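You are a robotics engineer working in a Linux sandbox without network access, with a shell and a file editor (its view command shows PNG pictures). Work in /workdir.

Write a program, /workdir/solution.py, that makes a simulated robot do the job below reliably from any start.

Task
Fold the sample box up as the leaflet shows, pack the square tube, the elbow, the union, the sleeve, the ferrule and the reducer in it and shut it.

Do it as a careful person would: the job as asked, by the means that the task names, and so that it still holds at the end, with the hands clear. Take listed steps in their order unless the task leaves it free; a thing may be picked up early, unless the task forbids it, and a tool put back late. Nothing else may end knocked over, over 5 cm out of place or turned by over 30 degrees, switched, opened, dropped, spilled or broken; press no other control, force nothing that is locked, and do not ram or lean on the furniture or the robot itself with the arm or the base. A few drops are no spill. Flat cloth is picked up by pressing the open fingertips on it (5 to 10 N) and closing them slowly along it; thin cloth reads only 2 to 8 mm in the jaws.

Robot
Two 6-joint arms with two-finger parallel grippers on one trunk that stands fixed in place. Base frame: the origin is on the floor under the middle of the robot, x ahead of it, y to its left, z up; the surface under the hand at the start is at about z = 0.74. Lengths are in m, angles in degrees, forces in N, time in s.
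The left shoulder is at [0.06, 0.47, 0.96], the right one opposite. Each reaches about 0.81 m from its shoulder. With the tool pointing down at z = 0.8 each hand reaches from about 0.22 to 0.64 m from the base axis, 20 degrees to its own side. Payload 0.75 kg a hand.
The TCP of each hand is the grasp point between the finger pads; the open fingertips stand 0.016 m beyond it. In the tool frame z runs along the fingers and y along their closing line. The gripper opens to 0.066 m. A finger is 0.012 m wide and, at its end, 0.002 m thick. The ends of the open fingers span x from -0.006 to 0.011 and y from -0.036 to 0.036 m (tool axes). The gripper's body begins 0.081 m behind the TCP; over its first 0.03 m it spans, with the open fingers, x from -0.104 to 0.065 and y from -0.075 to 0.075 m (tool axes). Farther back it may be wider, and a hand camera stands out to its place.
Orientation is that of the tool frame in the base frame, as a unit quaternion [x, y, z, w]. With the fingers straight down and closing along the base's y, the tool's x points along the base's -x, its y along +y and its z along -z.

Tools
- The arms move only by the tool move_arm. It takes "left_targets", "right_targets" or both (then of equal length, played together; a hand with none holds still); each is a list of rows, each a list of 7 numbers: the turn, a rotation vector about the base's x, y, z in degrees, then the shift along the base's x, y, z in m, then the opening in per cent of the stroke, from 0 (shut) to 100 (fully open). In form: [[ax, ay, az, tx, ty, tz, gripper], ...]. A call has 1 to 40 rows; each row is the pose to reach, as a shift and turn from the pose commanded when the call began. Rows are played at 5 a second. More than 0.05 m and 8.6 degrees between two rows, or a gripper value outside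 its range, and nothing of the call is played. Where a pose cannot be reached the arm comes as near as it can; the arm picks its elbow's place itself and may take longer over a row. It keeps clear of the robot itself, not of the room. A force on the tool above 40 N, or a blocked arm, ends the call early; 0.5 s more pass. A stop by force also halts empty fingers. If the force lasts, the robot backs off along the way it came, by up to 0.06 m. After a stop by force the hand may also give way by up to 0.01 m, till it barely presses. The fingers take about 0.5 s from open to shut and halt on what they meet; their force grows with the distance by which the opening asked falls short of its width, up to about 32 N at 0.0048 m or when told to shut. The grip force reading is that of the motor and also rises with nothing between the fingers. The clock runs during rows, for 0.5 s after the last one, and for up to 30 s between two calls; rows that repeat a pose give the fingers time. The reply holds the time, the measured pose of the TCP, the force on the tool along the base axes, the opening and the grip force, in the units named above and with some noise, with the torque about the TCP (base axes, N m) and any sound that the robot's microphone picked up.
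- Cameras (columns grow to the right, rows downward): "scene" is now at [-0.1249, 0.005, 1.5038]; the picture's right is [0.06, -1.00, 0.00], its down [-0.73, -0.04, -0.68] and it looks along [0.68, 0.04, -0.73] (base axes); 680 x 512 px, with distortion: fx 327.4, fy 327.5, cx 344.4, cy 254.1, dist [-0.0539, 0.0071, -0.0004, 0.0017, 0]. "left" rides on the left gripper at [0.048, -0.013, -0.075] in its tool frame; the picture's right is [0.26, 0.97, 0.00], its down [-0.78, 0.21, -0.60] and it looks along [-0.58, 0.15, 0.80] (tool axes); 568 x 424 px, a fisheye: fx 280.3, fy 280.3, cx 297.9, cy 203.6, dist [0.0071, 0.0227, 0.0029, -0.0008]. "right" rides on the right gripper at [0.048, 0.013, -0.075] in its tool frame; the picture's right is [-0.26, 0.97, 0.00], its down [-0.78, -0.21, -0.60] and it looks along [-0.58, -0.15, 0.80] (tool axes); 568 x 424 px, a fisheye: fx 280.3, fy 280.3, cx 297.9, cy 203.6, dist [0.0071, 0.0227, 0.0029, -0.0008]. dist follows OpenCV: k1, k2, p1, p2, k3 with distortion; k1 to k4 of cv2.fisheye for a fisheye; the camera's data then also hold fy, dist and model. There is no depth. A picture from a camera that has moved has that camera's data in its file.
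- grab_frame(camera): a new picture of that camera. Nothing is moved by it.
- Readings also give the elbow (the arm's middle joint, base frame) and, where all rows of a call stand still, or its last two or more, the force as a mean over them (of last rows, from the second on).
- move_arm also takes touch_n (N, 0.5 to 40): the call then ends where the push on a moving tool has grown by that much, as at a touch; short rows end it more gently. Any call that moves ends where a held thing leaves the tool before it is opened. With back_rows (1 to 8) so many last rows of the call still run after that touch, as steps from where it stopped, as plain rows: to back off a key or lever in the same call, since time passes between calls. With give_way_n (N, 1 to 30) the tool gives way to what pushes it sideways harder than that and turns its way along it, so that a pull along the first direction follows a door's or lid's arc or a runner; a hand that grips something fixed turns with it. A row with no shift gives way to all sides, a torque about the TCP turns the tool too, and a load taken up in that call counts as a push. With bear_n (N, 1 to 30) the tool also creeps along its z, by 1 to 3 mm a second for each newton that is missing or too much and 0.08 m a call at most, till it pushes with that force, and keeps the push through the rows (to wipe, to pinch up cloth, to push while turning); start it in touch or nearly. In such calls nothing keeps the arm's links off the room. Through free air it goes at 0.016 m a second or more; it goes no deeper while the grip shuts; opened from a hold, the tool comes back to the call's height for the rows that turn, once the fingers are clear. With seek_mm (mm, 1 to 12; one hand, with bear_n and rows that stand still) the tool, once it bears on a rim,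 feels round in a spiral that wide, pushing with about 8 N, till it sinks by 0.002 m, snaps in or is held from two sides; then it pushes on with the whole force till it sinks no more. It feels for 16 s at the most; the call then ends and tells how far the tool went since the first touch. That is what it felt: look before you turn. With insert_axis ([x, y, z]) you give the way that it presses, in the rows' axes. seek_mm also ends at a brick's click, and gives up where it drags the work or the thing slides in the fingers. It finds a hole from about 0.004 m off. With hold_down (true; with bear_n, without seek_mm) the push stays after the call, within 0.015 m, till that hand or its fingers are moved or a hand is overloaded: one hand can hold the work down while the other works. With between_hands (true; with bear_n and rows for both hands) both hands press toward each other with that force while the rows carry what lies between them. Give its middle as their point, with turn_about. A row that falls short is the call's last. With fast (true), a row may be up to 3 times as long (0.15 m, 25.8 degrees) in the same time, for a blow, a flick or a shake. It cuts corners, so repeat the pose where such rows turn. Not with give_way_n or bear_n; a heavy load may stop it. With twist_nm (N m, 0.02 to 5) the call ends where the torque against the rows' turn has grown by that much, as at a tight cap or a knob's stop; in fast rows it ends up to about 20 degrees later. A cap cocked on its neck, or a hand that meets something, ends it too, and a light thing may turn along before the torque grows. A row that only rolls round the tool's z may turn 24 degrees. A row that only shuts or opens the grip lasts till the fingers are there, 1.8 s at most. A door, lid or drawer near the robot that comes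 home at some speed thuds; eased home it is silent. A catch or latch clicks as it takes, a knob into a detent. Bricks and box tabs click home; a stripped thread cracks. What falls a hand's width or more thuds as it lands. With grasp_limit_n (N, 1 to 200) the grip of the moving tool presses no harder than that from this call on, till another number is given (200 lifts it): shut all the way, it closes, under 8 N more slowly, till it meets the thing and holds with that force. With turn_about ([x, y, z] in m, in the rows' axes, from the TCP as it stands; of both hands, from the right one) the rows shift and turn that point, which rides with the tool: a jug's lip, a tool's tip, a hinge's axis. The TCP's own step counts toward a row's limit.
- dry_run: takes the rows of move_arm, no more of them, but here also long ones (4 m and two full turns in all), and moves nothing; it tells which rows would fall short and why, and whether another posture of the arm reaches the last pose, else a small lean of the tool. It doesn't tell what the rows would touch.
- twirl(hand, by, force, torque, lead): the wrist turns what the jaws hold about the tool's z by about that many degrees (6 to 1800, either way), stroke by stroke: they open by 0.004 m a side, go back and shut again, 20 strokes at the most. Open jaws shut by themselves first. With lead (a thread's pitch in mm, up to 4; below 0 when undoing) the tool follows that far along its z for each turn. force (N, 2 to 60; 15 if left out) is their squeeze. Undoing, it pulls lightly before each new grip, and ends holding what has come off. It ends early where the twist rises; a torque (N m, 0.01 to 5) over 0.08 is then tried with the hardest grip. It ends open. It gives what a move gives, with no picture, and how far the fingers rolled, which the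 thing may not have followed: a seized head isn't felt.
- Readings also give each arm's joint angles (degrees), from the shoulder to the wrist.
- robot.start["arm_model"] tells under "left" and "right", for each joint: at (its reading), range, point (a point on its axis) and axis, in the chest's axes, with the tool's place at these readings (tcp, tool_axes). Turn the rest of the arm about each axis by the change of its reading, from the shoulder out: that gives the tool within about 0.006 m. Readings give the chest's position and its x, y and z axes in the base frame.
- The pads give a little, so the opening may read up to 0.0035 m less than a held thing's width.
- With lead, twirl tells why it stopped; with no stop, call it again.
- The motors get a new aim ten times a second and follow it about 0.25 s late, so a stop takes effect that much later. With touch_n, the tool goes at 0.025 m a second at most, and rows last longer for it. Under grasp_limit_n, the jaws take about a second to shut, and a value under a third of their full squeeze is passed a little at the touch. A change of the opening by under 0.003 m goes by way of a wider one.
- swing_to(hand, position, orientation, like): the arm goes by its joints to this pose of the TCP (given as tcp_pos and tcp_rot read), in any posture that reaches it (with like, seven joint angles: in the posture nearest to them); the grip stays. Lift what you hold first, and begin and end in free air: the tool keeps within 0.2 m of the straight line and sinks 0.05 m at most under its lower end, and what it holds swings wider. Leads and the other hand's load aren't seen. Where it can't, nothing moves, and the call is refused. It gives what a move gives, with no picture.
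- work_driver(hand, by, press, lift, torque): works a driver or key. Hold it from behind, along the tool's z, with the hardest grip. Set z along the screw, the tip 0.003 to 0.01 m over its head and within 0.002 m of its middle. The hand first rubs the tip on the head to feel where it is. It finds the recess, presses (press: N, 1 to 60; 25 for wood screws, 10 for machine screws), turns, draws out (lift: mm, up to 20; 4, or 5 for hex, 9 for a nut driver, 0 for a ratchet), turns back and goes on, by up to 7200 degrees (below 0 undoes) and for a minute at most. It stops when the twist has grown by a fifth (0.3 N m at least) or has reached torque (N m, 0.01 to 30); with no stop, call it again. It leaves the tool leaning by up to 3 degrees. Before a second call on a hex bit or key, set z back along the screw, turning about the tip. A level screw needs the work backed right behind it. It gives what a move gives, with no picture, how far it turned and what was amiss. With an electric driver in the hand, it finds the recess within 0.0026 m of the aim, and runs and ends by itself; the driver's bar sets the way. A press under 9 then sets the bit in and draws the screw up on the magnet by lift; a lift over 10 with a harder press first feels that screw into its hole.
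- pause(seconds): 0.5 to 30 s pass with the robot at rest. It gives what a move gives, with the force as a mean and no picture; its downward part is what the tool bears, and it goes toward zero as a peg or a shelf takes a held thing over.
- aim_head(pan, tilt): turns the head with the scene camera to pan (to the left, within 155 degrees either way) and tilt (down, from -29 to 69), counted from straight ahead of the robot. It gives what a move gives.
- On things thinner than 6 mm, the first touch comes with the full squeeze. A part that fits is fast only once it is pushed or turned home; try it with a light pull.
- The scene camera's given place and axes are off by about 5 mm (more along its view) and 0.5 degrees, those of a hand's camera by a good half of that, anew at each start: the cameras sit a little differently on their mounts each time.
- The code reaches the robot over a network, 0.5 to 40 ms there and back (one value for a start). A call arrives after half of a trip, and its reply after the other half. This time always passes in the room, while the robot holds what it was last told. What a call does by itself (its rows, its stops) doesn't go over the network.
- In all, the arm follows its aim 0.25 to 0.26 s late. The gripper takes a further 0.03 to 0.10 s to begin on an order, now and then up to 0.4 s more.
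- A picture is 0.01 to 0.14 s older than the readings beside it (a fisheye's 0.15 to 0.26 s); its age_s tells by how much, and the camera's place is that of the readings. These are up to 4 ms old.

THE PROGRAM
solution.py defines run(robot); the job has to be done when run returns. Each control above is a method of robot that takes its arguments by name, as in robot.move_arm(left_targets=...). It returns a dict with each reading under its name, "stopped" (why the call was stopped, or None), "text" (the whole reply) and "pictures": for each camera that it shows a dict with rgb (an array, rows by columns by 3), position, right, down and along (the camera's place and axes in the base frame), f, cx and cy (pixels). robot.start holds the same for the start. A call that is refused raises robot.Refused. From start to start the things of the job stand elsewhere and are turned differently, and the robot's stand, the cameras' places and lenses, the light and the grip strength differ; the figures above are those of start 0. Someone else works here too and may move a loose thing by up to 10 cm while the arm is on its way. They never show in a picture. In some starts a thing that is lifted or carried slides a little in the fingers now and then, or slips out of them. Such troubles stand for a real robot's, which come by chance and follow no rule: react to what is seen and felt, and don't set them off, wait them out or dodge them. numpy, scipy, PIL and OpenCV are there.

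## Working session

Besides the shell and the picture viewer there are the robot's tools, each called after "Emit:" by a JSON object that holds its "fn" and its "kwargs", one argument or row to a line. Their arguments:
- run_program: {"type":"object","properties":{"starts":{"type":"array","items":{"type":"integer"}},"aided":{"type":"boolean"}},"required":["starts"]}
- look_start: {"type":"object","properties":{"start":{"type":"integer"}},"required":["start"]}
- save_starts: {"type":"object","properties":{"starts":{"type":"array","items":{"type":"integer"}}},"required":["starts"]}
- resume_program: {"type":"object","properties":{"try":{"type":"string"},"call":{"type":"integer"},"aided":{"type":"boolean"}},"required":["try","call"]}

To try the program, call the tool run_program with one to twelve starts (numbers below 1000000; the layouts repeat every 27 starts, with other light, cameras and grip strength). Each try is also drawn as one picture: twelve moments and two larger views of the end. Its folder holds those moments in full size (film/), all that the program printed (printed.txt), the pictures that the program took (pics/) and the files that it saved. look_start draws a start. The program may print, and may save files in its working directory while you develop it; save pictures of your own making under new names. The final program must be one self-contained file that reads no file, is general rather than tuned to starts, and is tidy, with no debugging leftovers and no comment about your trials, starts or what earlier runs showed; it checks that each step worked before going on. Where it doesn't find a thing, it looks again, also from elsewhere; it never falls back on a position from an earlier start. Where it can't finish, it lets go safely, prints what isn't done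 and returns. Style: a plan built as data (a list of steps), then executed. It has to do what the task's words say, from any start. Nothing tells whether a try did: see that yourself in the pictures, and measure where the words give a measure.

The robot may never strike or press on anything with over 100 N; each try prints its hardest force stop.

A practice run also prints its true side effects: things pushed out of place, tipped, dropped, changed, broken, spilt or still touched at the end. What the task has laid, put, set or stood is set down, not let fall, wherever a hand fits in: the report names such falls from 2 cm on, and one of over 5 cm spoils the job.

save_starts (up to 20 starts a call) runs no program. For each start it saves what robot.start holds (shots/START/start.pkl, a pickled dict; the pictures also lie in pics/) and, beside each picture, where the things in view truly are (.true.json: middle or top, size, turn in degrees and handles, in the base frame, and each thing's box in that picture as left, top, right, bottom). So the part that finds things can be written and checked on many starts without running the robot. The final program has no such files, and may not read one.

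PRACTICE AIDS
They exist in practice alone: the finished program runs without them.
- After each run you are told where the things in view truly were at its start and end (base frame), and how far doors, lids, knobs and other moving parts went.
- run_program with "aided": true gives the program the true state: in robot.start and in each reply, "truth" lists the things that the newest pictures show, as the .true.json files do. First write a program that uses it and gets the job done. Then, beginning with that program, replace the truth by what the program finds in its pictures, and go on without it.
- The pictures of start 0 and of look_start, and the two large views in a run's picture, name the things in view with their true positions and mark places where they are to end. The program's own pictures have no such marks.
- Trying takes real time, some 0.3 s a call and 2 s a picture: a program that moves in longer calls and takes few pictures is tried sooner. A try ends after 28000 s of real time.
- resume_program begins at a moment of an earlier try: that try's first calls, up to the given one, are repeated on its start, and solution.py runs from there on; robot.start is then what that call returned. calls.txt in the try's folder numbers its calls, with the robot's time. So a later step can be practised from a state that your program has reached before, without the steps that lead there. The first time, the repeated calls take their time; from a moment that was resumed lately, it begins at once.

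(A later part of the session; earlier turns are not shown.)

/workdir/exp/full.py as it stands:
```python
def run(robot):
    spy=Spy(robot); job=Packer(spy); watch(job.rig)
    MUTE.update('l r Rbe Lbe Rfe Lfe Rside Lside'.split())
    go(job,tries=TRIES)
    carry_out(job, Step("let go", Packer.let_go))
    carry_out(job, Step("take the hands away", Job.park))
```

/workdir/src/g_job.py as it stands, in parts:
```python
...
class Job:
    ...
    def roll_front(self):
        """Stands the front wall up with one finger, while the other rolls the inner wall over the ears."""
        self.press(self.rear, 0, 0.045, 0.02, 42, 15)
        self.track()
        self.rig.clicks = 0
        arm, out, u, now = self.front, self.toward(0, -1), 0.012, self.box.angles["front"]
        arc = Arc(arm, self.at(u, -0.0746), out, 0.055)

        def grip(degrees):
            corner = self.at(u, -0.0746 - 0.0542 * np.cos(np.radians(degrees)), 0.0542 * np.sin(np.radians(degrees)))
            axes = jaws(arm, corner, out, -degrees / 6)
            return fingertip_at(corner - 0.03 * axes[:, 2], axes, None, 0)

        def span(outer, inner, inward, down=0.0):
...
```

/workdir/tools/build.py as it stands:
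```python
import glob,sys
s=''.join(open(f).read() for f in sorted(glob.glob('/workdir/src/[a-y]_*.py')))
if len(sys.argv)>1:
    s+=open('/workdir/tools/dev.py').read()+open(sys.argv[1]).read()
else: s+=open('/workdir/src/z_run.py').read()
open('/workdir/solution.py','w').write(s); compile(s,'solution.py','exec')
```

```bash
cd /workdir; sed -i 's/self.toward(0, -1), 0.012, self.box.angles\["front"\]/self.toward(0, -1), 0.05, self.box.angles["front"]/' src/g_job.py; grep -n '0.05, self.box.angles' src/g_job.py; cp -r src keep/src_089; python3 tools/build.py exp/full.py; for s in 1 2 3; do cut -c1-260 runs/083_start$s/log.txt | sed -n 3,14p; echo; done
```

```text
399:        arm, out, u, now = self.front, self.toward(0, -1), 0.05, self.box.angles["front"]
2 47 (31 red 1.42 d2 e4) g41 g41 (38 red 1.59 d1 e4) (40 fer 1.17 d3 e5) g25 g25 (47 fer 1.21 d4 e5)
3 100 [53 0.87 moved 21 7] [59 0.83 moved 7 7] [65 0.83] [71 0.84] L L [100 0.93 Lside 82 Lfe -23 Lbe -22]
4 141 [106 0.89 Lfe -22/-18] [112 0.87 Lbe -20/-18] L L [141 0.92 Rside 84 Rfe -29/-28 Rbe -31/-31]
5 158 [147 0.87] [158 0.92 Lfe 94]
6 168 [168 0.91 Rfe 92/91]
7 178 [178 0.90 Lbe 90]
8 188 [188 0.91 Rbe 88/90]
9 212 [201 0.90 front 15/15] [212 0.89 front 8/7 top 51/58]
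10 222 [222 0.88 top 78/85]
  [249 move_arm] heard: click, click
11 254 [227 0.80 Rside 84/84 Lside 80/80 Lfe 95/92 Lbe 90/91] rocks 2 clicks 2 [254 0.88 front 90/90 top 69/88 inner 103/91]
12 307 [260 0.82 Lside 91/89] L L L L [307 0.91 moved 13 8 Lwing 93/92]

2 47 (31 red 1.43 d2 e8) g41 g41 (38 red 1.57 d3 e7) (40 elb 1.45 d2 e13) g23 g23 (47 elb 1.50 d2 e14)
3 88 [53 0.86 ERR 9mm -1deg t0] [59 0.82 ERR 9mm -1deg t0] L L [88 0.90 moved 10 6 Lside 84 Lfe -26 Lbe -26]
  [121 move_arm] stopped in row 6 (left hand): the force on the tool passed its limit at 40 N 
4 121 [94 0.89 Lfe -23/-20] [100 0.90 Lbe -23/-19] L
4 155 [129 0.94 Rside 6 Rfe -0/0 Rbe -0] [135 0.91 ERR 9mm -1deg t0] L [155 0.92 Rside 84 Rfe -28/-27 Rbe -30/-31]
5 172 [161 0.88] [172 0.90 Lfe 93]
6 182 [182 0.89 Rfe 92/91]
7 192 [192 0.86 Lbe 91]
8 202 [202 0.86 Rbe 88/91]
9 226 [215 0.88 front 14/14] [226 0.90 front 7/7 top 53/58]
10 236 [236 0.86 top 78/85]
  [258 move_arm] heard: click, click

2 56 (31 elb 1.44 d1 e4) g23 g23 (38 elb 1.40 d2 e5) (40 sle 1.13 d2 e5) g31 g31 (47 sle 1.22 d1 e4) (49 red 1.47 d1 e5) g40 g40 (56 red 1.51 d2 e4)
3 103 [62 0.88] [68 0.88] [74 0.85] L L [103 0.92 Rside 86 Rfe -34 Rbe -35]
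4 144 [109 0.87 Rfe -32/-29] [115 0.86] L L [144 0.90 Lside 83 Lfe -28/-28 Lbe -30/-31]
5 161 [150 0.88] [161 0.89 Rfe 91]
6 171 [171 0.89 Lfe 89/90]
  [175 move_arm] stopped in row 21 (left hand): the held thing left the tool
7 183 [183 0.87 Rbe 97]
8 193 [193 0.87 Lbe 91/91]
9 217 [206 0.86 front 16/15] [217 0.90 front 9/7 top 52/57]
10 227 [227 0.89 top 80/85]
  [255 move_arm] heard: click, click
11 263 [232 0.84 Rside 82/82 Rfe 90/90 Rbe 97/96 Lside 83/84] rocks 3 clicks 2 [263 0.87 front 88/90 top 76/92 inner 100/87]
```

Emit:
{"fn": "run_program", "kwargs": {
  "starts": [11,13,14,15,16,17,18,20,22,23,24,25],
  "aided": true
}}

```text
start 11: the program ran to its end; ended at 922 s after 487 calls; force stops 2, the hardest at 40 N; side effects: none; picture: runs/089_start11/film.png
truly, at the start (base frame, m): sample box middle [0.484, 0.119, 0.741], turned 172.0 degrees; square tube middle [0.733, 0.267, 0.75], turned 4.0 degrees; sample box inside top [0.484, 0.118, 0.742], turned 172.0 degrees; elbow middle [0.411, 0.423, 0.752], turned -130.0 degrees; union middle [0.32, 0.476, 0.755], turned 10.0 degrees; sleeve middle [0.567, -0.289, 0.75], turned -70.0 degrees; ferrule middle [0.39, -0.387, 0.751], turned 51.0 degrees; reducer middle [0.564, -0.195, 0.755], turned -25.0 degrees; sample box right front ear middle [0.372, 0.238, 0.741], turned to -0.0 degrees (shut 90.0, open 0.0); sample box wall top middle [0.503, 0.249, 0.741], turned to -0.0 degrees (shut 90.0, open 0.0); sample box front wall middle [0.499, 0.22, 0.741], turned to -0.0 degrees (shut 90.0, open 0.0); sample box inner wall middle [0.507, 0.277, 0.741], turned to -0.0 degrees (shut 90.0, open 0.0); sample box right side middle [0.358, 0.137, 0.741], turned to 0.0 degrees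 (shut 90.0, open 0.0); sample box left front ear middle [0.625, 0.201, 0.741], turned to -0.0 degrees (shut 90.0, open 0.0); sample box right lid wing middle [0.338, -0.065, 0.741], turned to 0.0 degrees (shut 90.0, open 0.0); sample box right back ear middle [0.343, 0.037, 0.741], turned to 0.0 degrees (shut 90.0, open 0.0)
truly, at the end (base frame, m): sample box middle [0.348, -0.002, 0.741], turned -180.0 degrees; square tube middle [0.733, 0.267, 0.75], turned 4.0 degrees; sample box inside top [0.348, -0.003, 0.742], turned -180.0 degrees; elbow middle [0.411, 0.423, 0.752], turned -130.0 degrees; union middle [0.32, 0.476, 0.755], turned 10.0 degrees; sleeve middle [0.563, -0.386, 0.75], turned -85.0 degrees; ferrule middle [0.39, -0.387, 0.751], turned 51.0 degrees; reducer middle [0.483, -0.448, 0.755], turned -56.0 degrees; sample box lid flap middle [0.348, -0.247, 0.863], turned to 55.2 degrees (shut 90.0, open 0.0); sample box right lid wing middle [0.251, -0.178, 0.823], turned to 91.6 degrees (shut 90.0, open 0.0); sample box lid middle [0.348, -0.185, 0.803], turned to 2.8 degrees (shut 90.0, open 0.0); sample box left lid wing middle [0.445, -0.178, 0.823], turned to 91.4 degrees (shut 90.0, open 0.0)
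truly, parts that move: sample box right front ear turns from 90 (shut) to 0 (open) degrees: -0 at the start, -58 to 172 on the way, 89.6 at the end; sample box wall top turns from 90 (shut) to 0 (open) degrees: -0 at the start, -0.2 to 144.8 on the way, 88.8 at the end; sample box front wall turns from 90 (shut) to 0 (open) degrees: -0 at the start, -0.1 to 90.7 on the way, 89.5 at the end; sample box inner wall turns from 90 (shut) to 0 (open) degrees: -0 at the start, -0 to 124.4 on the way, 90.4 at the end; sample box right side turns from 90 (shut) to 0 (open) degrees: 0 at the start, 0 to 159.8 on the way, 89.2 at the end; sample box left front ear turns from 90 (shut) to 0 (open) degrees: -0 at the start, -43.2 to 172 on the way, 89.6 at the end; sample box right lid wing turns from 90 (shut) to 0 (open) degrees: 0 at the start, 0 to 172 on the way, 91.6 at the end; sample box right back ear turns from 90 (shut) to 0 (open) degrees: 0 at the start, -60.7 to 172 on the way, 90.1 at the end
roll the front wall over the ears: stopped in row 2 (right hand): the force on the tool passed its limit at 40 N (the readings are from after the stop); the commanded pose is now the measured one
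stand the near wing up: stopped in row 2 (left hand): the force on the tool passed its limit at 40 N (the readings are from after the stop); the commanded pose is now the measured one
pack the square tube: the square tube is not where it should be
pack the square tube: the square tube is not where it should be
pack the square tube: the square tube is not where it should be
pack the square tube: the square tube is not where it should be
NOT DONE pack the square tube

start 13: the program ran to its end; ended at 1039 s after 541 calls; force stops 1, the hardest at 40 N; side effects: none; picture: runs/089_start13/film.png
truly, at the start (base frame, m): sample box middle [0.441, -0.031, 0.741], turned -163.0 degrees; square tube middle [0.492, 0.389, 0.75], turned -116.0 degrees; sample box inside top [0.441, -0.032, 0.742], turned -163.0 degrees; elbow middle [0.504, 0.268, 0.752], turned -134.0 degrees; union middle [0.301, 0.371, 0.755], turned 148.0 degrees; sleeve middle [0.547, -0.319, 0.752], turned -10.0 degrees; ferrule middle [0.344, -0.324, 0.751], turned -121.0 degrees; reducer middle [0.425, -0.368, 0.755], turned -96.0 degrees; sample box inner wall middle [0.393, 0.122, 0.741], turned to -0.0 degrees (shut 90.0, open 0.0); sample box wall top middle [0.402, 0.095, 0.741], turned to -0.0 degrees (shut 90.0, open 0.0); sample box front wall middle [0.41, 0.067, 0.741], turned to -0.0 degrees (shut 90.0, open 0.0); sample box right front ear middle [0.289, 0.028, 0.741], turned to -0.0 degrees (shut 90.0, open 0.0); sample box right back ear middle [0.349, -0.165, 0.741], turned to 0.0 degrees (shut 90.0, open 0.0); sample box right side middle [0.318, -0.069, 0.741], turned to -0.0 degrees (shut 90.0, open 0.0); sample box right lid wing middle [0.388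, -0.26, 0.741], turned to 0.0 degrees (shut 90.0, open 0.0); sample box left front ear middle [0.533, 0.104, 0.741], turned to -0.0 degrees (shut 90.0, open 0.0)
truly, at the end (base frame, m): sample box middle [0.358, 0.003, 0.741], turned 180.0 degrees; sample box inside top [0.358, 0.001, 0.742], turned 180.0 degrees
truly, parts that move: sample box inner wall turns from 90 (shut) to 0 (open) degrees: -0 at the start, -0.3 to 119 on the way, 91 at the end; sample box wall top turns from 90 (shut) to 0 (open) degrees: -0 at the start, -0.2 to 158.4 on the way, 89.3 at the end; sample box front wall turns from 90 (shut) to 0 (open) degrees: -0 at the start, -0.2 to 91.1 on the way, 89.5 at the end; sample box right front ear turns from 90 (shut) to 0 (open) degrees: -0 at the start, -58.9 to 172 on the way, 89.6 at the end; sample box right back ear turns from 90 (shut) to 0 (open) degrees: 0 at the start, -60.5 to 172 on the way, 90.3 at the end; sample box right side turns from 90 (shut) to 0 (open) degrees: -0 at the start, -0 to 160 on the way, 89.5 at the end; sample box right lid wing turns from 90 (shut) to 0 (open) degrees: 0 at the start, 0 to 172 on the way, 91.9 at the end; sample box left front ear turns from 90 (shut) to 0 (open) degrees: -0 at the start, -35.1 to 172 on the way, 89.6 at the end
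roll the front wall over the ears: stopped in row 1 (left hand): the force on the tool passed its limit at 40 N (the readings are from after the stop); the commanded pose is now the measured one
DONE t 1031.6

start 14: the program ran to its end; ended at 927 s after 442 calls; force stops 0; side effects: none; picture: runs/089_start14/film.png
truly, at the start (base frame, m): sample box middle [0.386, -0.025, 0.741], turned 164.0 degrees; square tube middle [0.628, 0.258, 0.75], turned 51.0 degrees; sample box inside top [0.386, -0.026, 0.742], turned 164.0 degrees; elbow middle [0.521, 0.361, 0.752], turned -139.0 degrees; union middle [0.303, 0.22, 0.755], turned -155.0 degrees; sleeve middle [0.611, -0.386, 0.75], turned 12.0 degrees; ferrule middle [0.332, -0.377, 0.751], turned 43.0 degrees; reducer middle [0.562, -0.447, 0.755], turned 15.0 degrees; sample box inner wall middle [0.432, 0.129, 0.741], turned to -0.0 degrees (shut 90.0, open 0.0); sample box wall top middle [0.423, 0.101, 0.741], turned to -0.0 degrees (shut 90.0, open 0.0); sample box front wall middle [0.415, 0.073, 0.741], turned to -0.0 degrees (shut 90.0, open 0.0); sample box right front ear middle [0.292, 0.109, 0.741], turned to -0.0 degrees (shut 90.0, open 0.0); sample box left front ear middle [0.538, 0.037, 0.741], turned to -0.0 degrees (shut 90.0, open 0.0); sample box right side middle [0.263, 0.012, 0.741], turned to -0.0 degrees (shut 90.0, open 0.0); sample box back wall middle [0.358, -0.122, 0.741], turned to -0.0 degrees (shut 90.0, open 0.0); sample box lid middle [0.33, -0.216, 0.741], turned to -0.0 degrees (shut 90.0, open 0.0)
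truly, at the end (base frame, m): sample box middle [0.345, 0.002, 0.741], turned 180.0 degrees; sample box inside top [0.345, 0.001, 0.742], turned 180.0 degrees
truly, parts that move: sample box inner wall turns from 90 (shut) to 0 (open) degrees: -0 at the start, -0.2 to 114 on the way, 85.8 at the end; sample box wall top turns from 90 (shut) to 0 (open) degrees: -0 at the start, -0.2 to 158.2 on the way, 94.4 at the end; sample box front wall turns from 90 (shut) to 0 (open) degrees: -0 at the start, -0.2 to 90.7 on the way, 89.5 at the end; sample box right front ear turns from 90 (shut) to 0 (open) degrees: -0 at the start, -57 to 171.7 on the way, 89.6 at the end; sample box left front ear turns from 90 (shut) to 0 (open) degrees: -0 at the start, -49.9 to 172 on the way, 89.6 at the end; sample box right side turns from 90 (shut) to 0 (open) degrees: -0 at the start, -0 to 159.4 on the way, 89.6 at the end; sample box back wall turns from 90 (shut) to 0 (open) degrees: -0 at the start, -0.3 to 90.4 on the way, 87.9 at the end; sample box lid turns from 90 (shut) to 0 (open) degrees: -0 at the start, -0.7 to 93.3 on the way, 93.3 at the end
make room for folding: the square tube is not in the fingers
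DONE t 919.0

start 15: the program ran to its end; ended at 967 s after 479 calls; force stops 0; side effects: none; picture: runs/089_start15/film.png
truly, at the start (base frame, m): sample box middle [0.449, 0.083, 0.741], turned 171.0 degrees; square tube middle [0.616, 0.314, 0.75], turned 2.0 degrees; sample box inside top [0.449, 0.082, 0.742], turned 171.0 degrees; elbow middle [0.519, 0.295, 0.752], turned -149.0 degrees; union middle [0.322, 0.311, 0.755], turned 49.0 degrees; sleeve middle [0.307, -0.27, 0.75], turned 156.0 degrees; ferrule middle [0.446, -0.365, 0.751], turned -124.0 degrees; reducer middle [0.53, -0.291, 0.755], turned -19.0 degrees; sample box right front ear middle [0.338, 0.203, 0.741], turned to -0.0 degrees (shut 90.0, open 0.0); sample box right lid wing middle [0.301, -0.1, 0.741], turned to 0.0 degrees (shut 90.0, open 0.0); sample box lid middle [0.418, -0.114, 0.741], turned to -0.0 degrees (shut 90.0, open 0.0); sample box right side middle [0.322, 0.103, 0.741], turned to 0.0 degrees (shut 90.0, open 0.0); sample box front wall middle [0.464, 0.184, 0.741], turned to -0.0 degrees (shut 90.0, open 0.0); sample box wall top middle [0.469, 0.213, 0.741], turned to -0.0 degrees (shut 90.0, open 0.0); sample box inner wall middle [0.473, 0.242, 0.741], turned to -0.0 degrees (shut 90.0, open 0.0); sample box lid flap middle [0.404, -0.207, 0.741], turned to -0.0 degrees (shut 90.0, open 0.0)
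truly, at the end (base frame, m): sample box middle [0.347, 0.002, 0.741], turned -179.0 degrees; sample box inside top [0.347, 0.0, 0.742], turned -179.0 degrees
truly, parts that move: sample box right front ear turns from 90 (shut) to 0 (open) degrees: -0 at the start, -58.2 to 171.5 on the way, 89.6 at the end; sample box right lid wing turns from 90 (shut) to 0 (open) degrees: 0 at the start, 0 to 172 on the way, 91.6 at the end; sample box lid turns from 90 (shut) to 0 (open) degrees: -0 at the start, -0.6 to 93.1 on the way, 93.1 at the end; sample box right side turns from 90 (shut) to 0 (open) degrees: 0 at the start, 0 to 160.6 on the way, 89.5 at the end; sample box front wall turns from 90 (shut) to 0 (open) degrees: -0 at the start, -0.1 to 91.2 on the way, 89.5 at the end; sample box wall top turns from 90 (shut) to 0 (open) degrees: -0 at the start, -0.2 to 158.2 on the way, 93.9 at the end; sample box inner wall turns from 90 (shut) to 0 (open) degrees: -0 at the start, -0.2 to 105.7 on the way, 85.4 at the end; sample box lid flap turns from 90 (shut) to 0 (open) degrees: -0 at the start, -0 to 122.9 on the way, 86.8 at the end
DONE t 959.8

start 16: the program ran to its end; ended at 967 s after 482 calls; force stops 0; side effects: none; picture: runs/089_start16/film.png
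truly, at the start (base frame, m): sample box middle [0.395, 0.043, 0.741], turned -178.0 degrees; square tube middle [0.353, 0.344, 0.75], turned -90.0 degrees; sample box inside top [0.395, 0.042, 0.742], turned -178.0 degrees; elbow middle [0.528, 0.306, 0.752], turned -105.0 degrees; union middle [0.55, 0.446, 0.755], turned -179.0 degrees; sleeve middle [0.49, -0.416, 0.75], turned -154.0 degrees; ferrule middle [0.627, -0.251, 0.751], turned 78.0 degrees; reducer middle [0.672, -0.335, 0.755], turned 78.0 degrees; sample box front wall middle [0.391, 0.145, 0.741], turned to -0.0 degrees (shut 90.0, open 0.0); sample box right front ear middle [0.263, 0.139, 0.741], turned to -0.0 degrees (shut 90.0, open 0.0); sample box wall top middle [0.39, 0.174, 0.741], turned to -0.0 degrees (shut 90.0, open 0.0); sample box inner wall middle [0.389, 0.203, 0.741], turned to -0.0 degrees (shut 90.0, open 0.0); sample box right side middle [0.267, 0.038, 0.741], turned to 0.0 degrees (shut 90.0, open 0.0); sample box left front ear middle [0.519, 0.149, 0.741], turned to -0.0 degrees (shut 90.0, open 0.0); sample box back wall middle [0.399, -0.059, 0.741], turned to -0.0 degrees (shut 90.0, open 0.0); sample box right back ear middle [0.271, -0.063, 0.741], turned to 0.0 degrees (shut 90.0, open 0.0)
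truly, at the end (base frame, m): sample box middle [0.351, -0.002, 0.741], turned 180.0 degrees; sample box inside top [0.351, -0.003, 0.742], turned 180.0 degrees
truly, parts that move: sample box front wall turns from 90 (shut) to 0 (open) degrees: -0 at the start, -0.1 to 90.7 on the way, 89.5 at the end; sample box right front ear turns from 90 (shut) to 0 (open) degrees: -0 at the start, -58.7 to 170.5 on the way, 89.6 at the end; sample box wall top turns from 90 (shut) to 0 (open) degrees: -0 at the start, -0.1 to 158.3 on the way, 93.5 at the end; sample box inner wall turns from 90 (shut) to 0 (open) degrees: -0 at the start, -0.3 to 121.2 on the way, 86.4 at the end; sample box right side turns from 90 (shut) to 0 (open) degrees: 0 at the start, 0 to 160 on the way, 89.5 at the end; sample box left front ear turns from 90 (shut) to 0 (open) degrees: -0 at the start, -43.2 to 172 on the way, 89.6 at the end; sample box back wall turns from 90 (shut) to 0 (open) degrees: -0 at the start, -0.3 to 90.4 on the way, 87.9 at the end; sample box right back ear turns from 90 (shut) to 0 (open) degrees: 0 at the start, -61.3 to 172 on the way, 89.8 at the end
DONE t 959.5

start 17: the program ran to its end; ended at 962 s after 485 calls; force stops 1, the hardest at 40 N; side effects: none; picture: runs/089_start17/film.png
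truly, at the start (base frame, m): sample box middle [0.339, 0.029, 0.741], turned 163.0 degrees; square tube middle [0.289, 0.397, 0.75], turned -37.0 degrees; sample box inside top [0.338, 0.028, 0.742], turned 163.0 degrees; elbow middle [0.484, 0.348, 0.752], turned -105.0 degrees; union middle [0.67, 0.302, 0.755], turned -174.0 degrees; sleeve middle [0.508, -0.399, 0.75], turned 72.0 degrees; ferrule middle [0.458, -0.276, 0.751], turned -130.0 degrees; reducer middle [0.358, -0.288, 0.755], turned 143.0 degrees; sample box inner wall middle [0.387, 0.182, 0.741], turned to -0.0 degrees (shut 90.0, open 0.0); sample box back wall middle [0.308, -0.068, 0.741], turned to -0.0 degrees (shut 90.0, open 0.0); sample box wall top middle [0.378, 0.154, 0.741], turned to -0.0 degrees (shut 90.0, open 0.0); sample box front wall middle [0.369, 0.126, 0.741], turned to -0.0 degrees (shut 90.0, open 0.0); sample box lid middle [0.279, -0.161, 0.741], turned to -0.0 degrees (shut 90.0, open 0.0); sample box right back ear middle [0.187, -0.029, 0.741], turned to 0.0 degrees (shut 90.0, open 0.0); sample box right front ear middle [0.247, 0.164, 0.741], turned to -0.0 degrees (shut 90.0, open 0.0); sample box right lid wing middle [0.165, -0.129, 0.741], turned to 0.0 degrees (shut 90.0, open 0.0)
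truly, at the end (base frame, m): sample box middle [0.352, 0.001, 0.741], turned -179.0 degrees; sample box inside top [0.352, -0.001, 0.742], turned -179.0 degrees
truly, parts that move: sample box inner wall turns from 90 (shut) to 0 (open) degrees: -0 at the start, -0.3 to 110.7 on the way, 85.4 at the end; sample box back wall turns from 90 (shut) to 0 (open) degrees: -0 at the start, -0.4 to 90.5 on the way, 87.9 at the end; sample box wall top turns from 90 (shut) to 0 (open) degrees: -0 at the start, -0.3 to 158.2 on the way, 93.9 at the end; sample box front wall turns from 90 (shut) to 0 (open) degrees: -0 at the start, -0.1 to 90.7 on the way, 89.5 at the end; sample box lid turns from 90 (shut) to 0 (open) degrees: -0 at the start, -0.7 to 93.4 on the way, 93.4 at the end; sample box right back ear turns from 90 (shut) to 0 (open) degrees: 0 at the start, -56.4 to 172 on the way, 89.8 at the end; sample box right front ear turns from 90 (shut) to 0 (open) degrees: -0 at the start, -56.5 to 171.7 on the way, 89.6 at the end; sample box right lid wing turns from 90 (shut) to 0 (open) degrees: 0 at the start, 0 to 172 on the way, 92.1 at the end
stand the near wing up: stopped in row 2 (left hand): the force on the tool passed its limit at 40 N (the readings are from after the stop); the commanded pose is now the measured one
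DONE t 954.0

start 18: the program ran to its end; ended at 964 s after 459 calls; force stops 0; side effects: none; picture: runs/089_start18/film.png
truly, at the start (base frame, m): sample box middle [0.433, -0.17, 0.741], turned 10.0 degrees; square tube middle [0.364, 0.199, 0.75], turned -130.0 degrees; sample box inside top [0.433, -0.168, 0.742], turned 10.0 degrees; elbow middle [0.533, 0.253, 0.752], turned -96.0 degrees; union middle [0.337, 0.33, 0.755], turned -42.0 degrees; sleeve middle [0.526, -0.424, 0.75], turned -54.0 degrees; ferrule middle [0.306, -0.37, 0.751], turned 66.0 degrees; reducer middle [0.61, -0.503, 0.755], turned -29.0 degrees; sample box inner wall middle [0.461, -0.327, 0.741], turned to -0.0 degrees (shut 90.0, open 0.0); sample box wall top middle [0.456, -0.299, 0.741], turned to -0.0 degrees (shut 90.0, open 0.0); sample box left front ear middle [0.325, -0.292, 0.741], turned to -0.0 degrees (shut 90.0, open 0.0); sample box front wall middle [0.451, -0.27, 0.741], turned to -0.0 degrees (shut 90.0, open 0.0); sample box lid flap middle [0.381, 0.119, 0.741], turned to -0.0 degrees (shut 90.0, open 0.0); sample box lid middle [0.398, 0.027, 0.741], turned to 0.0 degrees (shut 90.0, open 0.0); sample box left side middle [0.307, -0.192, 0.741], turned to 0.0 degrees (shut 90.0, open 0.0); sample box left lid wing middle [0.28, 0.009, 0.741], turned to 0.0 degrees (shut 90.0, open 0.0)
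truly, at the end (base frame, m): sample box middle [0.356, 0.004, 0.741], turned 0.0 degrees; sample box inside top [0.356, 0.005, 0.742], turned 0.0 degrees
truly, parts that move: sample box inner wall turns from 90 (shut) to 0 (open) degrees: -0 at the start, -0.3 to 116.4 on the way, 86.2 at the end; sample box wall top turns from 90 (shut) to 0 (open) degrees: -0 at the start, -0.1 to 158 on the way, 93.2 at the end; sample box left front ear turns from 90 (shut) to 0 (open) degrees: -0 at the start, -59.1 to 172 on the way, 89.6 at the end; sample box front wall turns from 90 (shut) to 0 (open) degrees: -0 at the start, -0.1 to 91.1 on the way, 89.5 at the end; sample box lid flap turns from 90 (shut) to 0 (open) degrees: -0 at the start, -0 to 123.9 on the way, 86.4 at the end; sample box lid turns from 90 (shut) to 0 (open) degrees: 0 at the start, -0.7 to 93.3 on the way, 93.3 at the end; sample box left side turns from 90 (shut) to 0 (open) degrees: 0 at the start, 0 to 160.2 on the way, 89.5 at the end; sample box left lid wing turns from 90 (shut) to 0 (open) degrees: 0 at the start, 0 to 172 on the way, 91.7 at the end
make room for folding: the union is not where it should be
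DONE t 956.6

start 20: the program ran to its end; ended at 991 s after 502 calls; force stops 0; side effects: none; picture: runs/089_start20/film.png
truly, at the start (base frame, m): sample box middle [0.408, 0.06, 0.741], turned 144.0 degrees; square tube middle [0.328, 0.306, 0.75], turned 176.0 degrees; sample box inside top [0.407, 0.059, 0.742], turned 144.0 degrees; elbow middle [0.383, 0.388, 0.752], turned -136.0 degrees; union middle [0.42, 0.3, 0.755], turned -167.0 degrees; sleeve middle [0.496, -0.3, 0.75], turned -47.0 degrees; ferrule middle [0.424, -0.337, 0.751], turned -164.0 degrees; reducer middle [0.382, -0.539, 0.755], turned -154.0 degrees; sample box lid middle [0.291, -0.102, 0.741], turned to -0.0 degrees (shut 90.0, open 0.0); sample box left lid wing middle [0.385, -0.174, 0.741], turned to 0.0 degrees (shut 90.0, open 0.0); sample box lid flap middle [0.236, -0.178, 0.741], turned to 0.0 degrees (shut 90.0, open 0.0); sample box right side middle [0.304, 0.135, 0.741], turned to 0.0 degrees (shut 90.0, open 0.0); sample box right front ear middle [0.363, 0.217, 0.741], turned to -0.0 degrees (shut 90.0, open 0.0); sample box back wall middle [0.348, -0.022, 0.741], turned to -0.0 degrees (shut 90.0, open 0.0); sample box left back ear middle [0.453, -0.096, 0.741], turned to 0.0 degrees (shut 90.0, open 0.0); sample box right back ear middle [0.245, 0.053, 0.741], turned to 0.0 degrees (shut 90.0, open 0.0)
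truly, at the end (base frame, m): sample box middle [0.352, -0.008, 0.741], turned 180.0 degrees; sample box inside top [0.352, -0.009, 0.742], turned 180.0 degrees
truly, parts that move: sample box lid turns from 90 (shut) to 0 (open) degrees: -0 at the start, -0.6 to 93 on the way, 93 at the end; sample box left lid wing turns from 90 (shut) to 0 (open) degrees: 0 at the start, 0 to 172 on the way, 91.5 at the end; sample box lid flap turns from 90 (shut) to 0 (open) degrees: 0 at the start, 0 to 125.4 on the way, 86.9 at the end; sample box right side turns from 90 (shut) to 0 (open) degrees: 0 at the start, 0 to 160.7 on the way, 89.5 at the end; sample box right front ear turns from 90 (shut) to 0 (open) degrees: -0 at the start, -58.5 to 170.5 on the way, 89.6 at the end; sample box back wall turns from 90 (shut) to 0 (open) degrees: -0 at the start, -0.2 to 90.4 on the way, 87.9 at the end; sample box left back ear turns from 90 (shut) to 0 (open) degrees: 0 at the start, -44.5 to 172 on the way, 89.9 at the end; sample box right back ear turns from 90 (shut) to 0 (open) degrees: 0 at the start, -68.2 to 172 on the way, 89.9 at the end
DONE t 983.4

start 22: the program ran to its end; ended at 1057 s after 528 calls; force stops 3, the hardest at 40 N; side effects: none; picture: runs/089_start22/film.png
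truly, at the start (base frame, m): sample box middle [0.444, 0.057, 0.741], turned -178.0 degrees; square tube middle [0.313, 0.396, 0.75], turned 170.0 degrees; sample box inside top [0.444, 0.056, 0.742], turned -178.0 degrees; elbow middle [0.49, 0.422, 0.752], turned -121.0 degrees; union middle [0.727, 0.36, 0.755], turned -179.0 degrees; sleeve middle [0.49, -0.477, 0.75], turned -126.0 degrees; ferrule middle [0.632, -0.34, 0.751], turned -51.0 degrees; reducer middle [0.589, -0.238, 0.755], turned 87.0 degrees; sample box inner wall middle [0.438, 0.217, 0.741], turned to -0.0 degrees (shut 90.0, open 0.0); sample box wall top middle [0.439, 0.188, 0.741], turned to -0.0 degrees (shut 90.0, open 0.0); sample box right lid wing middle [0.334, -0.151, 0.741], turned to 0.0 degrees (shut 90.0, open 0.0); sample box front wall middle [0.44, 0.159, 0.741], turned to -0.0 degrees (shut 90.0, open 0.0); sample box right back ear middle [0.321, -0.049, 0.741], turned to 0.0 degrees (shut 90.0, open 0.0); sample box right front ear middle [0.313, 0.153, 0.741], turned to -0.0 degrees (shut 90.0, open 0.0); sample box lid middle [0.452, -0.143, 0.741], turned to 0.0 degrees (shut 90.0, open 0.0); sample box back wall middle [0.448, -0.045, 0.741], turned to -0.0 degrees (shut 90.0, open 0.0)
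truly, at the end (base frame, m): sample box middle [0.352, 0.001, 0.741], turned -179.0 degrees; sample box inside top [0.352, -0.001, 0.742], turned -179.0 degrees
truly, parts that move: sample box inner wall turns from 90 (shut) to 0 (open) degrees: -0 at the start, -0.3 to 121.5 on the way, 87.7 at the end; sample box wall top turns from 90 (shut) to 0 (open) degrees: -0 at the start, -0.2 to 158.2 on the way, 92.3 at the end; sample box right lid wing turns from 90 (shut) to 0 (open) degrees: 0 at the start, 0 to 172 on the way, 91.5 at the end; sample box front wall turns from 90 (shut) to 0 (open) degrees: -0 at the start, -0.1 to 90.7 on the way, 89.5 at the end; sample box right back ear turns from 90 (shut) to 0 (open) degrees: 0 at the start, -61.1 to 172 on the way, 89.8 at the end; sample box right front ear turns from 90 (shut) to 0 (open) degrees: -0 at the start, -58.7 to 171.2 on the way, 89.6 at the end; sample box lid turns from 90 (shut) to 0 (open) degrees: 0 at the start, -1.1 to 92.1 on the way, 92.1 at the end; sample box back wall turns from 90 (shut) to 0 (open) degrees: -0 at the start, -1.4 to 90.5 on the way, 90.3 at the end
roll the front wall over the ears: stopped in row 1 (right hand): the force on the tool passed its limit at 40 N (the readings are from after the stop); the commanded pose is now the measured one
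roll the front wall over the ears: stopped in row 6 (left hand): the force on the tool passed its limit at 40 N (the readings are from after the stop); the commanded pose is now the measured one
roll the front wall over the ears: stopped in row 6 (left hand): the arm was blocked; the commanded pose is now the measured one
stand the near wing up: stopped in row 2 (left hand): the force on the tool passed its limit at 40 N (the readings are from after the stop); the commanded pose is now the measured one
DONE t 1049.6

start 23: the program ran to its end; ended at 890 s after 446 calls; force stops 1, the hardest at 40 N; side effects: none; picture: runs/089_start23/film.png
truly, at the start (base frame, m): sample box middle [0.317, 0.1, 0.741], turned -175.0 degrees; square tube middle [0.269, 0.384, 0.75], turned -106.0 degrees; sample box inside top [0.317, 0.099, 0.742], turned -175.0 degrees; elbow middle [0.438, 0.47, 0.752], turned -101.0 degrees; union middle [0.367, 0.391, 0.755], turned -161.0 degrees; sleeve middle [0.604, -0.307, 0.75], turned -13.0 degrees; ferrule middle [0.312, -0.223, 0.753], turned 122.0 degrees; reducer middle [0.306, -0.397, 0.755], turned 19.0 degrees; sample box lid middle [0.333, -0.099, 0.741], turned to 0.0 degrees (shut 90.0, open 0.0); sample box lid flap middle [0.341, -0.192, 0.741], turned to -0.0 degrees (shut 90.0, open 0.0); sample box back wall middle [0.326, -0.001, 0.741], turned to -0.0 degrees (shut 90.0, open 0.0); sample box left lid wing middle [0.452, -0.093, 0.741], turned to 0.0 degrees (shut 90.0, open 0.0); sample box right lid wing middle [0.216, -0.112, 0.741], turned to 0.0 degrees (shut 90.0, open 0.0); sample box left back ear middle [0.453, 0.01, 0.741], turned to 0.0 degrees (shut 90.0, open 0.0); sample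 box wall top middle [0.307, 0.231, 0.741], turned to -0.0 degrees (shut 90.0, open 0.0); sample box front wall middle [0.309, 0.202, 0.741], turned to -0.0 degrees (shut 90.0, open 0.0)
truly, at the end (base frame, m): sample box middle [0.354, -0.003, 0.741], turned -180.0 degrees; square tube middle [0.269, 0.384, 0.75], turned -106.0 degrees; sample box inside top [0.354, -0.004, 0.742], turned -180.0 degrees; elbow middle [0.438, 0.47, 0.752], turned -101.0 degrees; union middle [0.367, 0.391, 0.755], turned -161.0 degrees; sleeve middle [0.583, -0.39, 0.75], turned -28.0 degrees; ferrule middle [0.42, -0.388, 0.751], turned 76.0 degrees; reducer middle [0.306, -0.397, 0.755], turned 19.0 degrees; sample box lid flap middle [0.356, -0.25, 0.862], turned to 54.6 degrees (shut 90.0, open 0.0); sample box right lid wing middle [0.258, -0.18, 0.823], turned to 91.7 degrees (shut 90.0, open 0.0); sample box lid middle [0.355, -0.186, 0.803], turned to 1.9 degrees (shut 90.0, open 0.0); sample box left lid wing middle [0.452, -0.178, 0.823], turned to 91.8 degrees (shut 90.0, open 0.0)
truly, parts that move: sample box lid turns from 90 (shut) to 0 (open) degrees: 0 at the start, -0.8 to 17.2 on the way, 1.9 at the end; sample box lid flap turns from 90 (shut) to 0 (open) degrees: -0 at the start, -0.2 to 105.5 on the way, 54.6 at the end; sample box back wall turns from 90 (shut) to 0 (open) degrees: -0 at the start, -1.6 to 28.5 on the way, 28.5 at the end; sample box left lid wing turns from 90 (shut) to 0 (open) degrees: 0 at the start, 0 to 172 on the way, 91.8 at the end; sample box right lid wing turns from 90 (shut) to 0 (open) degrees: 0 at the start, 0 to 172 on the way, 91.7 at the end; sample box left back ear turns from 90 (shut) to 0 (open) degrees: 0 at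 the start, -30.9 to 172 on the way, 91.3 at the end; sample box wall top turns from 90 (shut) to 0 (open) degrees: -0 at the start, -0.2 to 158 on the way, 90.3 at the end; sample box front wall turns from 90 (shut) to 0 (open) degrees: -0 at the start, -0.1 to 90.7 on the way, 89.5 at the end
roll the front wall over the ears: stopped in row 1 (right hand): the force on the tool passed its limit at 40 N (the readings are from after the stop); the commanded pose is now the measured one
roll the front wall over the ears: stopped in row 7 (left hand): the arm was blocked; the commanded pose is now the measured one
roll the front wall over the ears: stopped in row 6 (left hand): the arm was blocked; the commanded pose is now the measured one
pack the square tube: the square tube is not where it should be
pack the square tube: the square tube is not where it should be
pack the square tube: the square tube is not where it should be
pack the square tube: the square tube is not where it should be
NOT DONE pack the square tube

start 24: the program ran to its end; ended at 1238 s after 642 calls; force stops 2, the hardest at 45 N; side effects: none; picture: runs/089_start24/film.png
truly, at the start (base frame, m): sample box middle [0.38, -0.057, 0.741], turned 1.0 degrees; square tube middle [0.636, 0.389, 0.75], turned -113.0 degrees; sample box inside top [0.38, -0.055, 0.742], turned 1.0 degrees; elbow middle [0.443, 0.312, 0.752], turned -121.0 degrees; union middle [0.59, 0.253, 0.755], turned -59.0 degrees; sleeve middle [0.522, -0.33, 0.75], turned 30.0 degrees; ferrule middle [0.657, -0.274, 0.751], turned -14.0 degrees; reducer middle [0.277, -0.266, 0.755], turned -168.0 degrees; sample box lid middle [0.377, 0.143, 0.741], turned to 0.0 degrees (shut 90.0,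 open 0.0); sample box left lid wing middle [0.259, 0.145, 0.741], turned to 0.0 degrees (shut 90.0, open 0.0); sample box back wall middle [0.379, 0.045, 0.741], turned to -0.0 degrees (shut 90.0, open 0.0); sample box lid flap middle [0.376, 0.237, 0.741], turned to -0.0 degrees (shut 90.0, open 0.0); sample box left back ear middle [0.251, 0.042, 0.741], turned to 0.0 degrees (shut 90.0, open 0.0); sample box right lid wing middle [0.496, 0.148, 0.741], turned to 0.0 degrees (shut 90.0, open 0.0); sample box right back ear middle [0.507, 0.046, 0.741], turned to 0.0 degrees (shut 90.0, open 0.0); sample box left side middle [0.252, -0.059, 0.741], turned to -0.0 degrees (shut 90.0, open 0.0)
truly, at the end (base frame, m): sample box middle [0.389, -0.152, 0.741], turned 0.0 degrees; square tube middle [0.342, -0.134, 0.752], turned -139.0 degrees; sample box inside top [0.389, -0.151, 0.742], turned 0.0 degrees; elbow middle [0.399, -0.133, 0.754], turned -3.0 degrees; union middle [0.447, -0.102, 0.757], turned 3.0 degrees; sleeve middle [0.399, -0.181, 0.752], turned 94.0 degrees; ferrule middle [0.445, -0.18, 0.753], turned 62.0 degrees; reducer middle [0.343, -0.188, 0.757], turned -122.0 degrees; sample box wall top middle [0.389, -0.225, 0.795], turned to 92.7 degrees (shut 90.0, open 0.0); sample box front wall middle [0.389, -0.227, 0.768], turned to 89.5 degrees (shut 90.0, open 0.0); sample box inner wall middle [0.389, -0.222, 0.768], turned to 86.5 degrees (shut 90.0, open 0.0); sample box left side middle [0.287, -0.153, 0.768], turned to 89.4 degrees (shut 90.0, open 0.0)
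truly, parts that move: sample box lid turns from 90 (shut) to 0 (open) degrees: 0 at the start, -0.7 to 36.3 on the way, 17 at the end; sample box left lid wing turns from 90 (shut) to 0 (open) degrees: 0 at the start, 0 to 172 on the way, 91.7 at the end; sample box back wall turns from 90 (shut) to 0 (open) degrees: -0 at the start, -0.4 to 91 on the way, 88.9 at the end; sample box lid flap turns from 90 (shut) to 0 (open) degrees: -0 at the start, -0 to 107.9 on the way, 46 at the end; sample box left back ear turns from 90 (shut) to 0 (open) degrees: 0 at the start, -61.6 to 170.9 on the way, 89.7 at the end; sample box right lid wing turns from 90 (shut) to 0 (open) degrees: 0 at the start, 0 to 172 on the way, 79 at the end; sample box right back ear turns from 90 (shut) to 0 (open) degrees: 0 at the start, -36.3 to 172 on the way, 90.7 at the end; sample box left side turns from 90 (shut) to 0 (open) degrees: -0 at the start, -0 to 160.1 on the way, 89.4 at the end
stand the near wing up: the box could not be slid into place
stand the near wing up: stopped in row 2 (right hand): the force on the tool passed its limit at 40 N (the readings are from after the stop); the commanded pose is now the measured one
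pack the union: the left hand cannot reach [0.5 0.3 0.8]
shut the lid: stopped in row 10 (left hand): the force on the tool passed its limit at 45 N (the readings are from after the stop); the commanded pose is now the measured one
shut the lid: the fold is not as it should be
shut the lid: the fold is not as it should be
shut the lid: the fold is not as it should be
NOT DONE shut the lid

start 25: the program ran to its end; ended at 946 s after 473 calls; force stops 0; side effects: none; picture: runs/089_start25/film.png
truly, at the start (base frame, m): sample box middle [0.46, 0.081, 0.741], turned 173.0 degrees; square tube middle [0.299, 0.3, 0.75], turned 161.0 degrees; sample box inside top [0.46, 0.08, 0.742], turned 173.0 degrees; elbow middle [0.465, 0.382, 0.752], turned -145.0 degrees; union middle [0.581, 0.359, 0.755], turned 17.0 degrees; sleeve middle [0.36, -0.311, 0.75], turned -22.0 degrees; ferrule middle [0.707, -0.209, 0.751], turned -86.0 degrees; reducer middle [0.733, -0.409, 0.755], turned -156.0 degrees; sample box right front ear middle [0.345, 0.197, 0.741], turned to -0.0 degrees (shut 90.0, open 0.0); sample box wall top middle [0.475, 0.211, 0.741], turned to -0.0 degrees (shut 90.0, open 0.0); sample box front wall middle [0.472, 0.182, 0.741], turned to -0.0 degrees (shut 90.0, open 0.0); sample box right side middle [0.333, 0.096, 0.741], turned to 0.0 degrees (shut 90.0, open 0.0); sample box inner wall middle [0.479, 0.24, 0.741], turned to -0.0 degrees (shut 90.0, open 0.0); sample box right back ear middle [0.321, -0.005, 0.741], turned to 0.0 degrees (shut 90.0, open 0.0); sample box left front ear middle [0.599, 0.167, 0.741], turned to -0.0 degrees (shut 90.0, open 0.0); sample box back wall middle [0.448, -0.02, 0.741],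 turned to -0.0 degrees (shut 90.0, open 0.0)
truly, at the end (base frame, m): sample box middle [0.347, -0.002, 0.741], turned -180.0 degrees; sample box inside top [0.347, -0.003, 0.742], turned -180.0 degrees
truly, parts that move: sample box right front ear turns from 90 (shut) to 0 (open) degrees: -0 at the start, -57.4 to 171 on the way, 89.6 at the end; sample box wall top turns from 90 (shut) to 0 (open) degrees: -0 at the start, -0.1 to 158.3 on the way, 93.5 at the end; sample box front wall turns from 90 (shut) to 0 (open) degrees: -0 at the start, -0.1 to 90.7 on the way, 89.5 at the end; sample box right side turns from 90 (shut) to 0 (open) degrees: 0 at the start, 0 to 160.2 on the way, 89.5 at the end; sample box inner wall turns from 90 (shut) to 0 (open) degrees: -0 at the start, -0.3 to 112.4 on the way, 85.7 at the end; sample box right back ear turns from 90 (shut) to 0 (open) degrees: 0 at the start, -66.5 to 172 on the way, 89.7 at the end; sample box left front ear turns from 90 (shut) to 0 (open) degrees: -0 at the start, -43.6 to 172 on the way, 89.6 at the end; sample box back wall turns from 90 (shut) to 0 (open) degrees: -0 at the start, -0.3 to 90.5 on the way, 87.9 at the end
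DONE t 939.0
```

```bash
cd /workdir; for s in 11 23 24; do echo == $s; cut -c1-330 runs/089_start$s/log.txt | grep -v 'heard: click' | sed -n '2,3p;12,60p'; done
```

```text
== 11
1 29 <29 squ 0.83 e4 elb 1.18 e6 uni 1.10 e5 sle 1.09 e5 fer 1.14 e5 red 1.33 e5>
2 47 (31 sle 1.17 d0 e4) g32 g32 (38 sle 1.24 d0 e5) (40 red 1.39 d1 e5) g41 g41 (47 red 1.56 d2 e5)
9 202 [191 0.90 front 18/18] [202 0.91 moved 17 4 front 8/8 top 51/52]
10 212 [212 0.91 top 70/76]
  [235 move_arm] stopped in row 2 (right hand): the force on the tool passed its limit at 40 N 
11 235 [217 0.85 Rside 84/84 Lside 81/81 Lfe 92/90 Lbe 95/97]
11 272 [243 0.89 front 18/16 top 55/75 inner 23/1] [248 0.84] rocks 2 clicks 2 [272 0.90 front 90/90 top 69/86 inner 105/93]
12 300 [278 0.86 Lside 90/89] L [300 0.90 Lwing 92/92]
  [363 move_arm] stopped in row 2 (left hand): the force on the tool passed its limit at 40 N 
13 363 [306 0.88] [312 0.87] [318 0.87] [324 0.87] [330 0.87] [336 0.87] [342 0.87] [348 0.85] L
13 392 [371 0.89 Rwing 7/7] L [392 0.90 Rwing 93/92]
14 420 [398 0.85] L [420 0.87 flap 49/55]
15 452 [426 0.80] [432 0.81] [443 0.82 ERR 4mm 0deg t3 back 22 lid -3/-0] [452 0.86 back 29 lid 2/3]
16 454 <454 squ 0.93 e4 elb 1.27 e6 uni 1.20 e5 sle 1.30 e4 fer 1.15 e3 red 1.55 e3>
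17 456 (456 squ 0.55 d1 e4)
17 464 [460 0.87] <462 squ 0.69 e4 elb 1.26 e6 uni 1.20 e5 sle 1.31 e4 fer 1.15 e3 red 1.58 e3> (464 squ 0.55 d1 e5)
17 475 [468 0.87 back 30/28] <473 squ 0.68 e796/-88 elb 1.27 e6 uni 1.18 e5 sle 1.30 e4 fer 1.17 e3 red 1.55 e3> (475 squ 0.32 d47 e750/-16)
17 486 [479 0.89] <484 squ 0.65 e814/-88 elb 1.26 e6 uni 1.19 e5 sle 1.30 e4 fer 1.16 e4 red 1.56 e3> (486 squ 0.30 d42 e855)
 486 
 487 
== 23
1 29 <29 squ 0.85 e2 elb 1.10 e4 uni 1.27 e3 sle 1.04 e1 fer 1.00 e3 red 1.53 e3>
2 47 (31 sle 1.26 d2 e3) g32 g32 (38 sle 1.26 d3 e1) (40 fer 1.20 d2 e2) g24 g24 (47 fer 1.31 d2 e1)
  [237 move_arm] stopped in row 1 (right hand): the force on the tool passed its limit at 40 N 
11 237 [217 0.82 Rside 85/84 Lside 79/79 Lfe 92/90 Lbe 93/92]
  [238 move_arm] stopped in row 7 (left hand): the arm was blocked
11 238 
  [239 move_arm] stopped in row 6 (left hand): the arm was blocked
11 239 
11 280 [247 0.89 moved 26 3 front 52/51 top 10/47 inner 100/64] [252 0.80] rocks 3 clicks 2 [280 0.88 front 91/90 top 58/88 inner 98/92]
12 317 [286 0.84] L L [317 0.92 moved 5 6 Lwing 93/92]
13 351 [323 0.88] [329 0.86] L [351 0.90 Rwing 93/92]
14 379 [357 0.85] L [379 0.90 flap 52/55]
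15 411 [385 0.76] [391 0.80] [402 0.78 ERR 1mm 0deg t3 back 23 lid -4/-0] [411 0.85 back 29 lid 1/2]
16 413 <413 squ 0.95 e4 elb 1.20 e4 uni 1.38 e3 sle 1.13 e1 fer 0.95 e2 red 1.67 e3>
17 415 (415 squ 0.61 d3 e1)
17 423 [419 0.84] <421 squ 0.70 e4 elb 1.20 e5 uni 1.36 e3 sle 1.13 e2 fer 0.94 e3 red 1.65 e3> (423 squ 0.61 d6 e2)
17 434 [427 0.86] <432 squ 0.79 e857/25 elb 1.20 e5 uni 1.38 e3 sle 1.12 e1 fer 0.94 e3 red 1.64 e3> (434 squ 0.16 d47 e901/-74)
17 445 [438 0.86 back 29/28] <443 squ 0.81 e735/28 elb 1.20 e4 uni 1.37 e3 sle 1.13 e1 fer 0.96 e2 red 1.66 e3> (445 squ 0.26 d48 e783/-74)
 445 
 446 
== 24
1 29 <29 squ 0.83 e2 elb 1.20 e2 uni 1.01 e3 sle 1.12 e1 fer 1.04 e2 red 1.50 e3>
2 65 (31 sle 1.19 d1 e1) g31 g31 (38 sle 1.22 d1 e1) (40 elb 1.44 d2 e3) g23 g23 (47 elb 1.49 d1 e2) (49 red 1.36 d1 e2) g41 g41 (56 red 1.51 d0 e2) (58 uni 1.51 d2 e2) g34 g34 (65 uni 1.55 d2 e1)
11 261 [234 0.81 Rside 79/79 Rfe 90/90 Rbe 91/90 Lside 84/83] rocks 2 clicks 2 [261 0.86 front 88/90 top 75/88 inner 100/91]
12 313 [267 0.82 Rside 90/89] L L L L [313 0.91 moved 12 7 Rwing 93/92]
13 373 [319 0.82] [325 0.82] [331 0.82] [337 0.82] [343 0.82] [349 0.83] [355 0.83] [361 0.81] [367 0.81] [373 0.81]
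  [408 move_arm] stopped in row 2 (right hand): the force on the tool passed its limit at 40 N 
13 408 [379 0.90 Lwing 3/0] [385 0.82] L L
13 437 [416 0.91 Lwing 7/6] L [437 0.89 Lwing 92/92]
14 465 [443 0.79] L [465 0.88 flap 57/56]
15 497 [471 0.79] [477 0.80] [488 0.85 ERR 2mm 1deg t3 back 22 lid -3/-0 Rfe 82/90] [497 0.85 back 28 lid 3/2]
16 499 <499 squ 0.94 e2 elb 1.23 e1 uni 1.26 e3 sle 1.21 e1 fer 1.13 e2 red 1.70 e2>
17 508 (501 squ 0.81 d2 e3) g19 g19 (508 squ 1.06 d3 e4)
18 517 (510 elb 1.46 d2 e3) g23 g23 (517 elb 0.96 d2 e5)
19 521 (519 uni 1.54 d3 e2) g34
19 541 [529 0.85 Rwing 85/78] <531 uni 1.25 e3 sle 1.21 e1 fer 1.14 e2 red 1.69 e2> (533 uni 1.58 d2 e1) g33 g33 (541 uni 0.85 d2 e4)
20 553 (543 sle 1.17 d0 e1) g32 g32 (553 sle 0.71 d2 e4)
21 562 (555 fer 1.18 d1 e2) g24 g24 (562 fer 0.69 d5 e1)
22 571 (564 red 1.53 d1 e1) g41 g41 (571 red 0.77 d2 e0)
  [580 move_arm] stopped in row 10 (left hand): the force on the tool passed its limit at 45 N 
23 580 
23 603 [588 0.88 moved 29 0 back 42 lid 18/17 flap 44/44] [603 0.90 moved 48 1 back 41 lid 18/17 flap 47/46] SEARCH
23 622 [607 0.90 back 40 lid 19/17 flap 46/46] [622 0.89 moved 46 1 back 42 lid 18/17 flap 45/46] SEARCH
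23 641 [626 0.86 back 32 lid 32/17 flap 40/46] [641 0.90 moved 39 1 back 41 lid 18/17 flap 46/46] SEARCH
 641 
 642 
```

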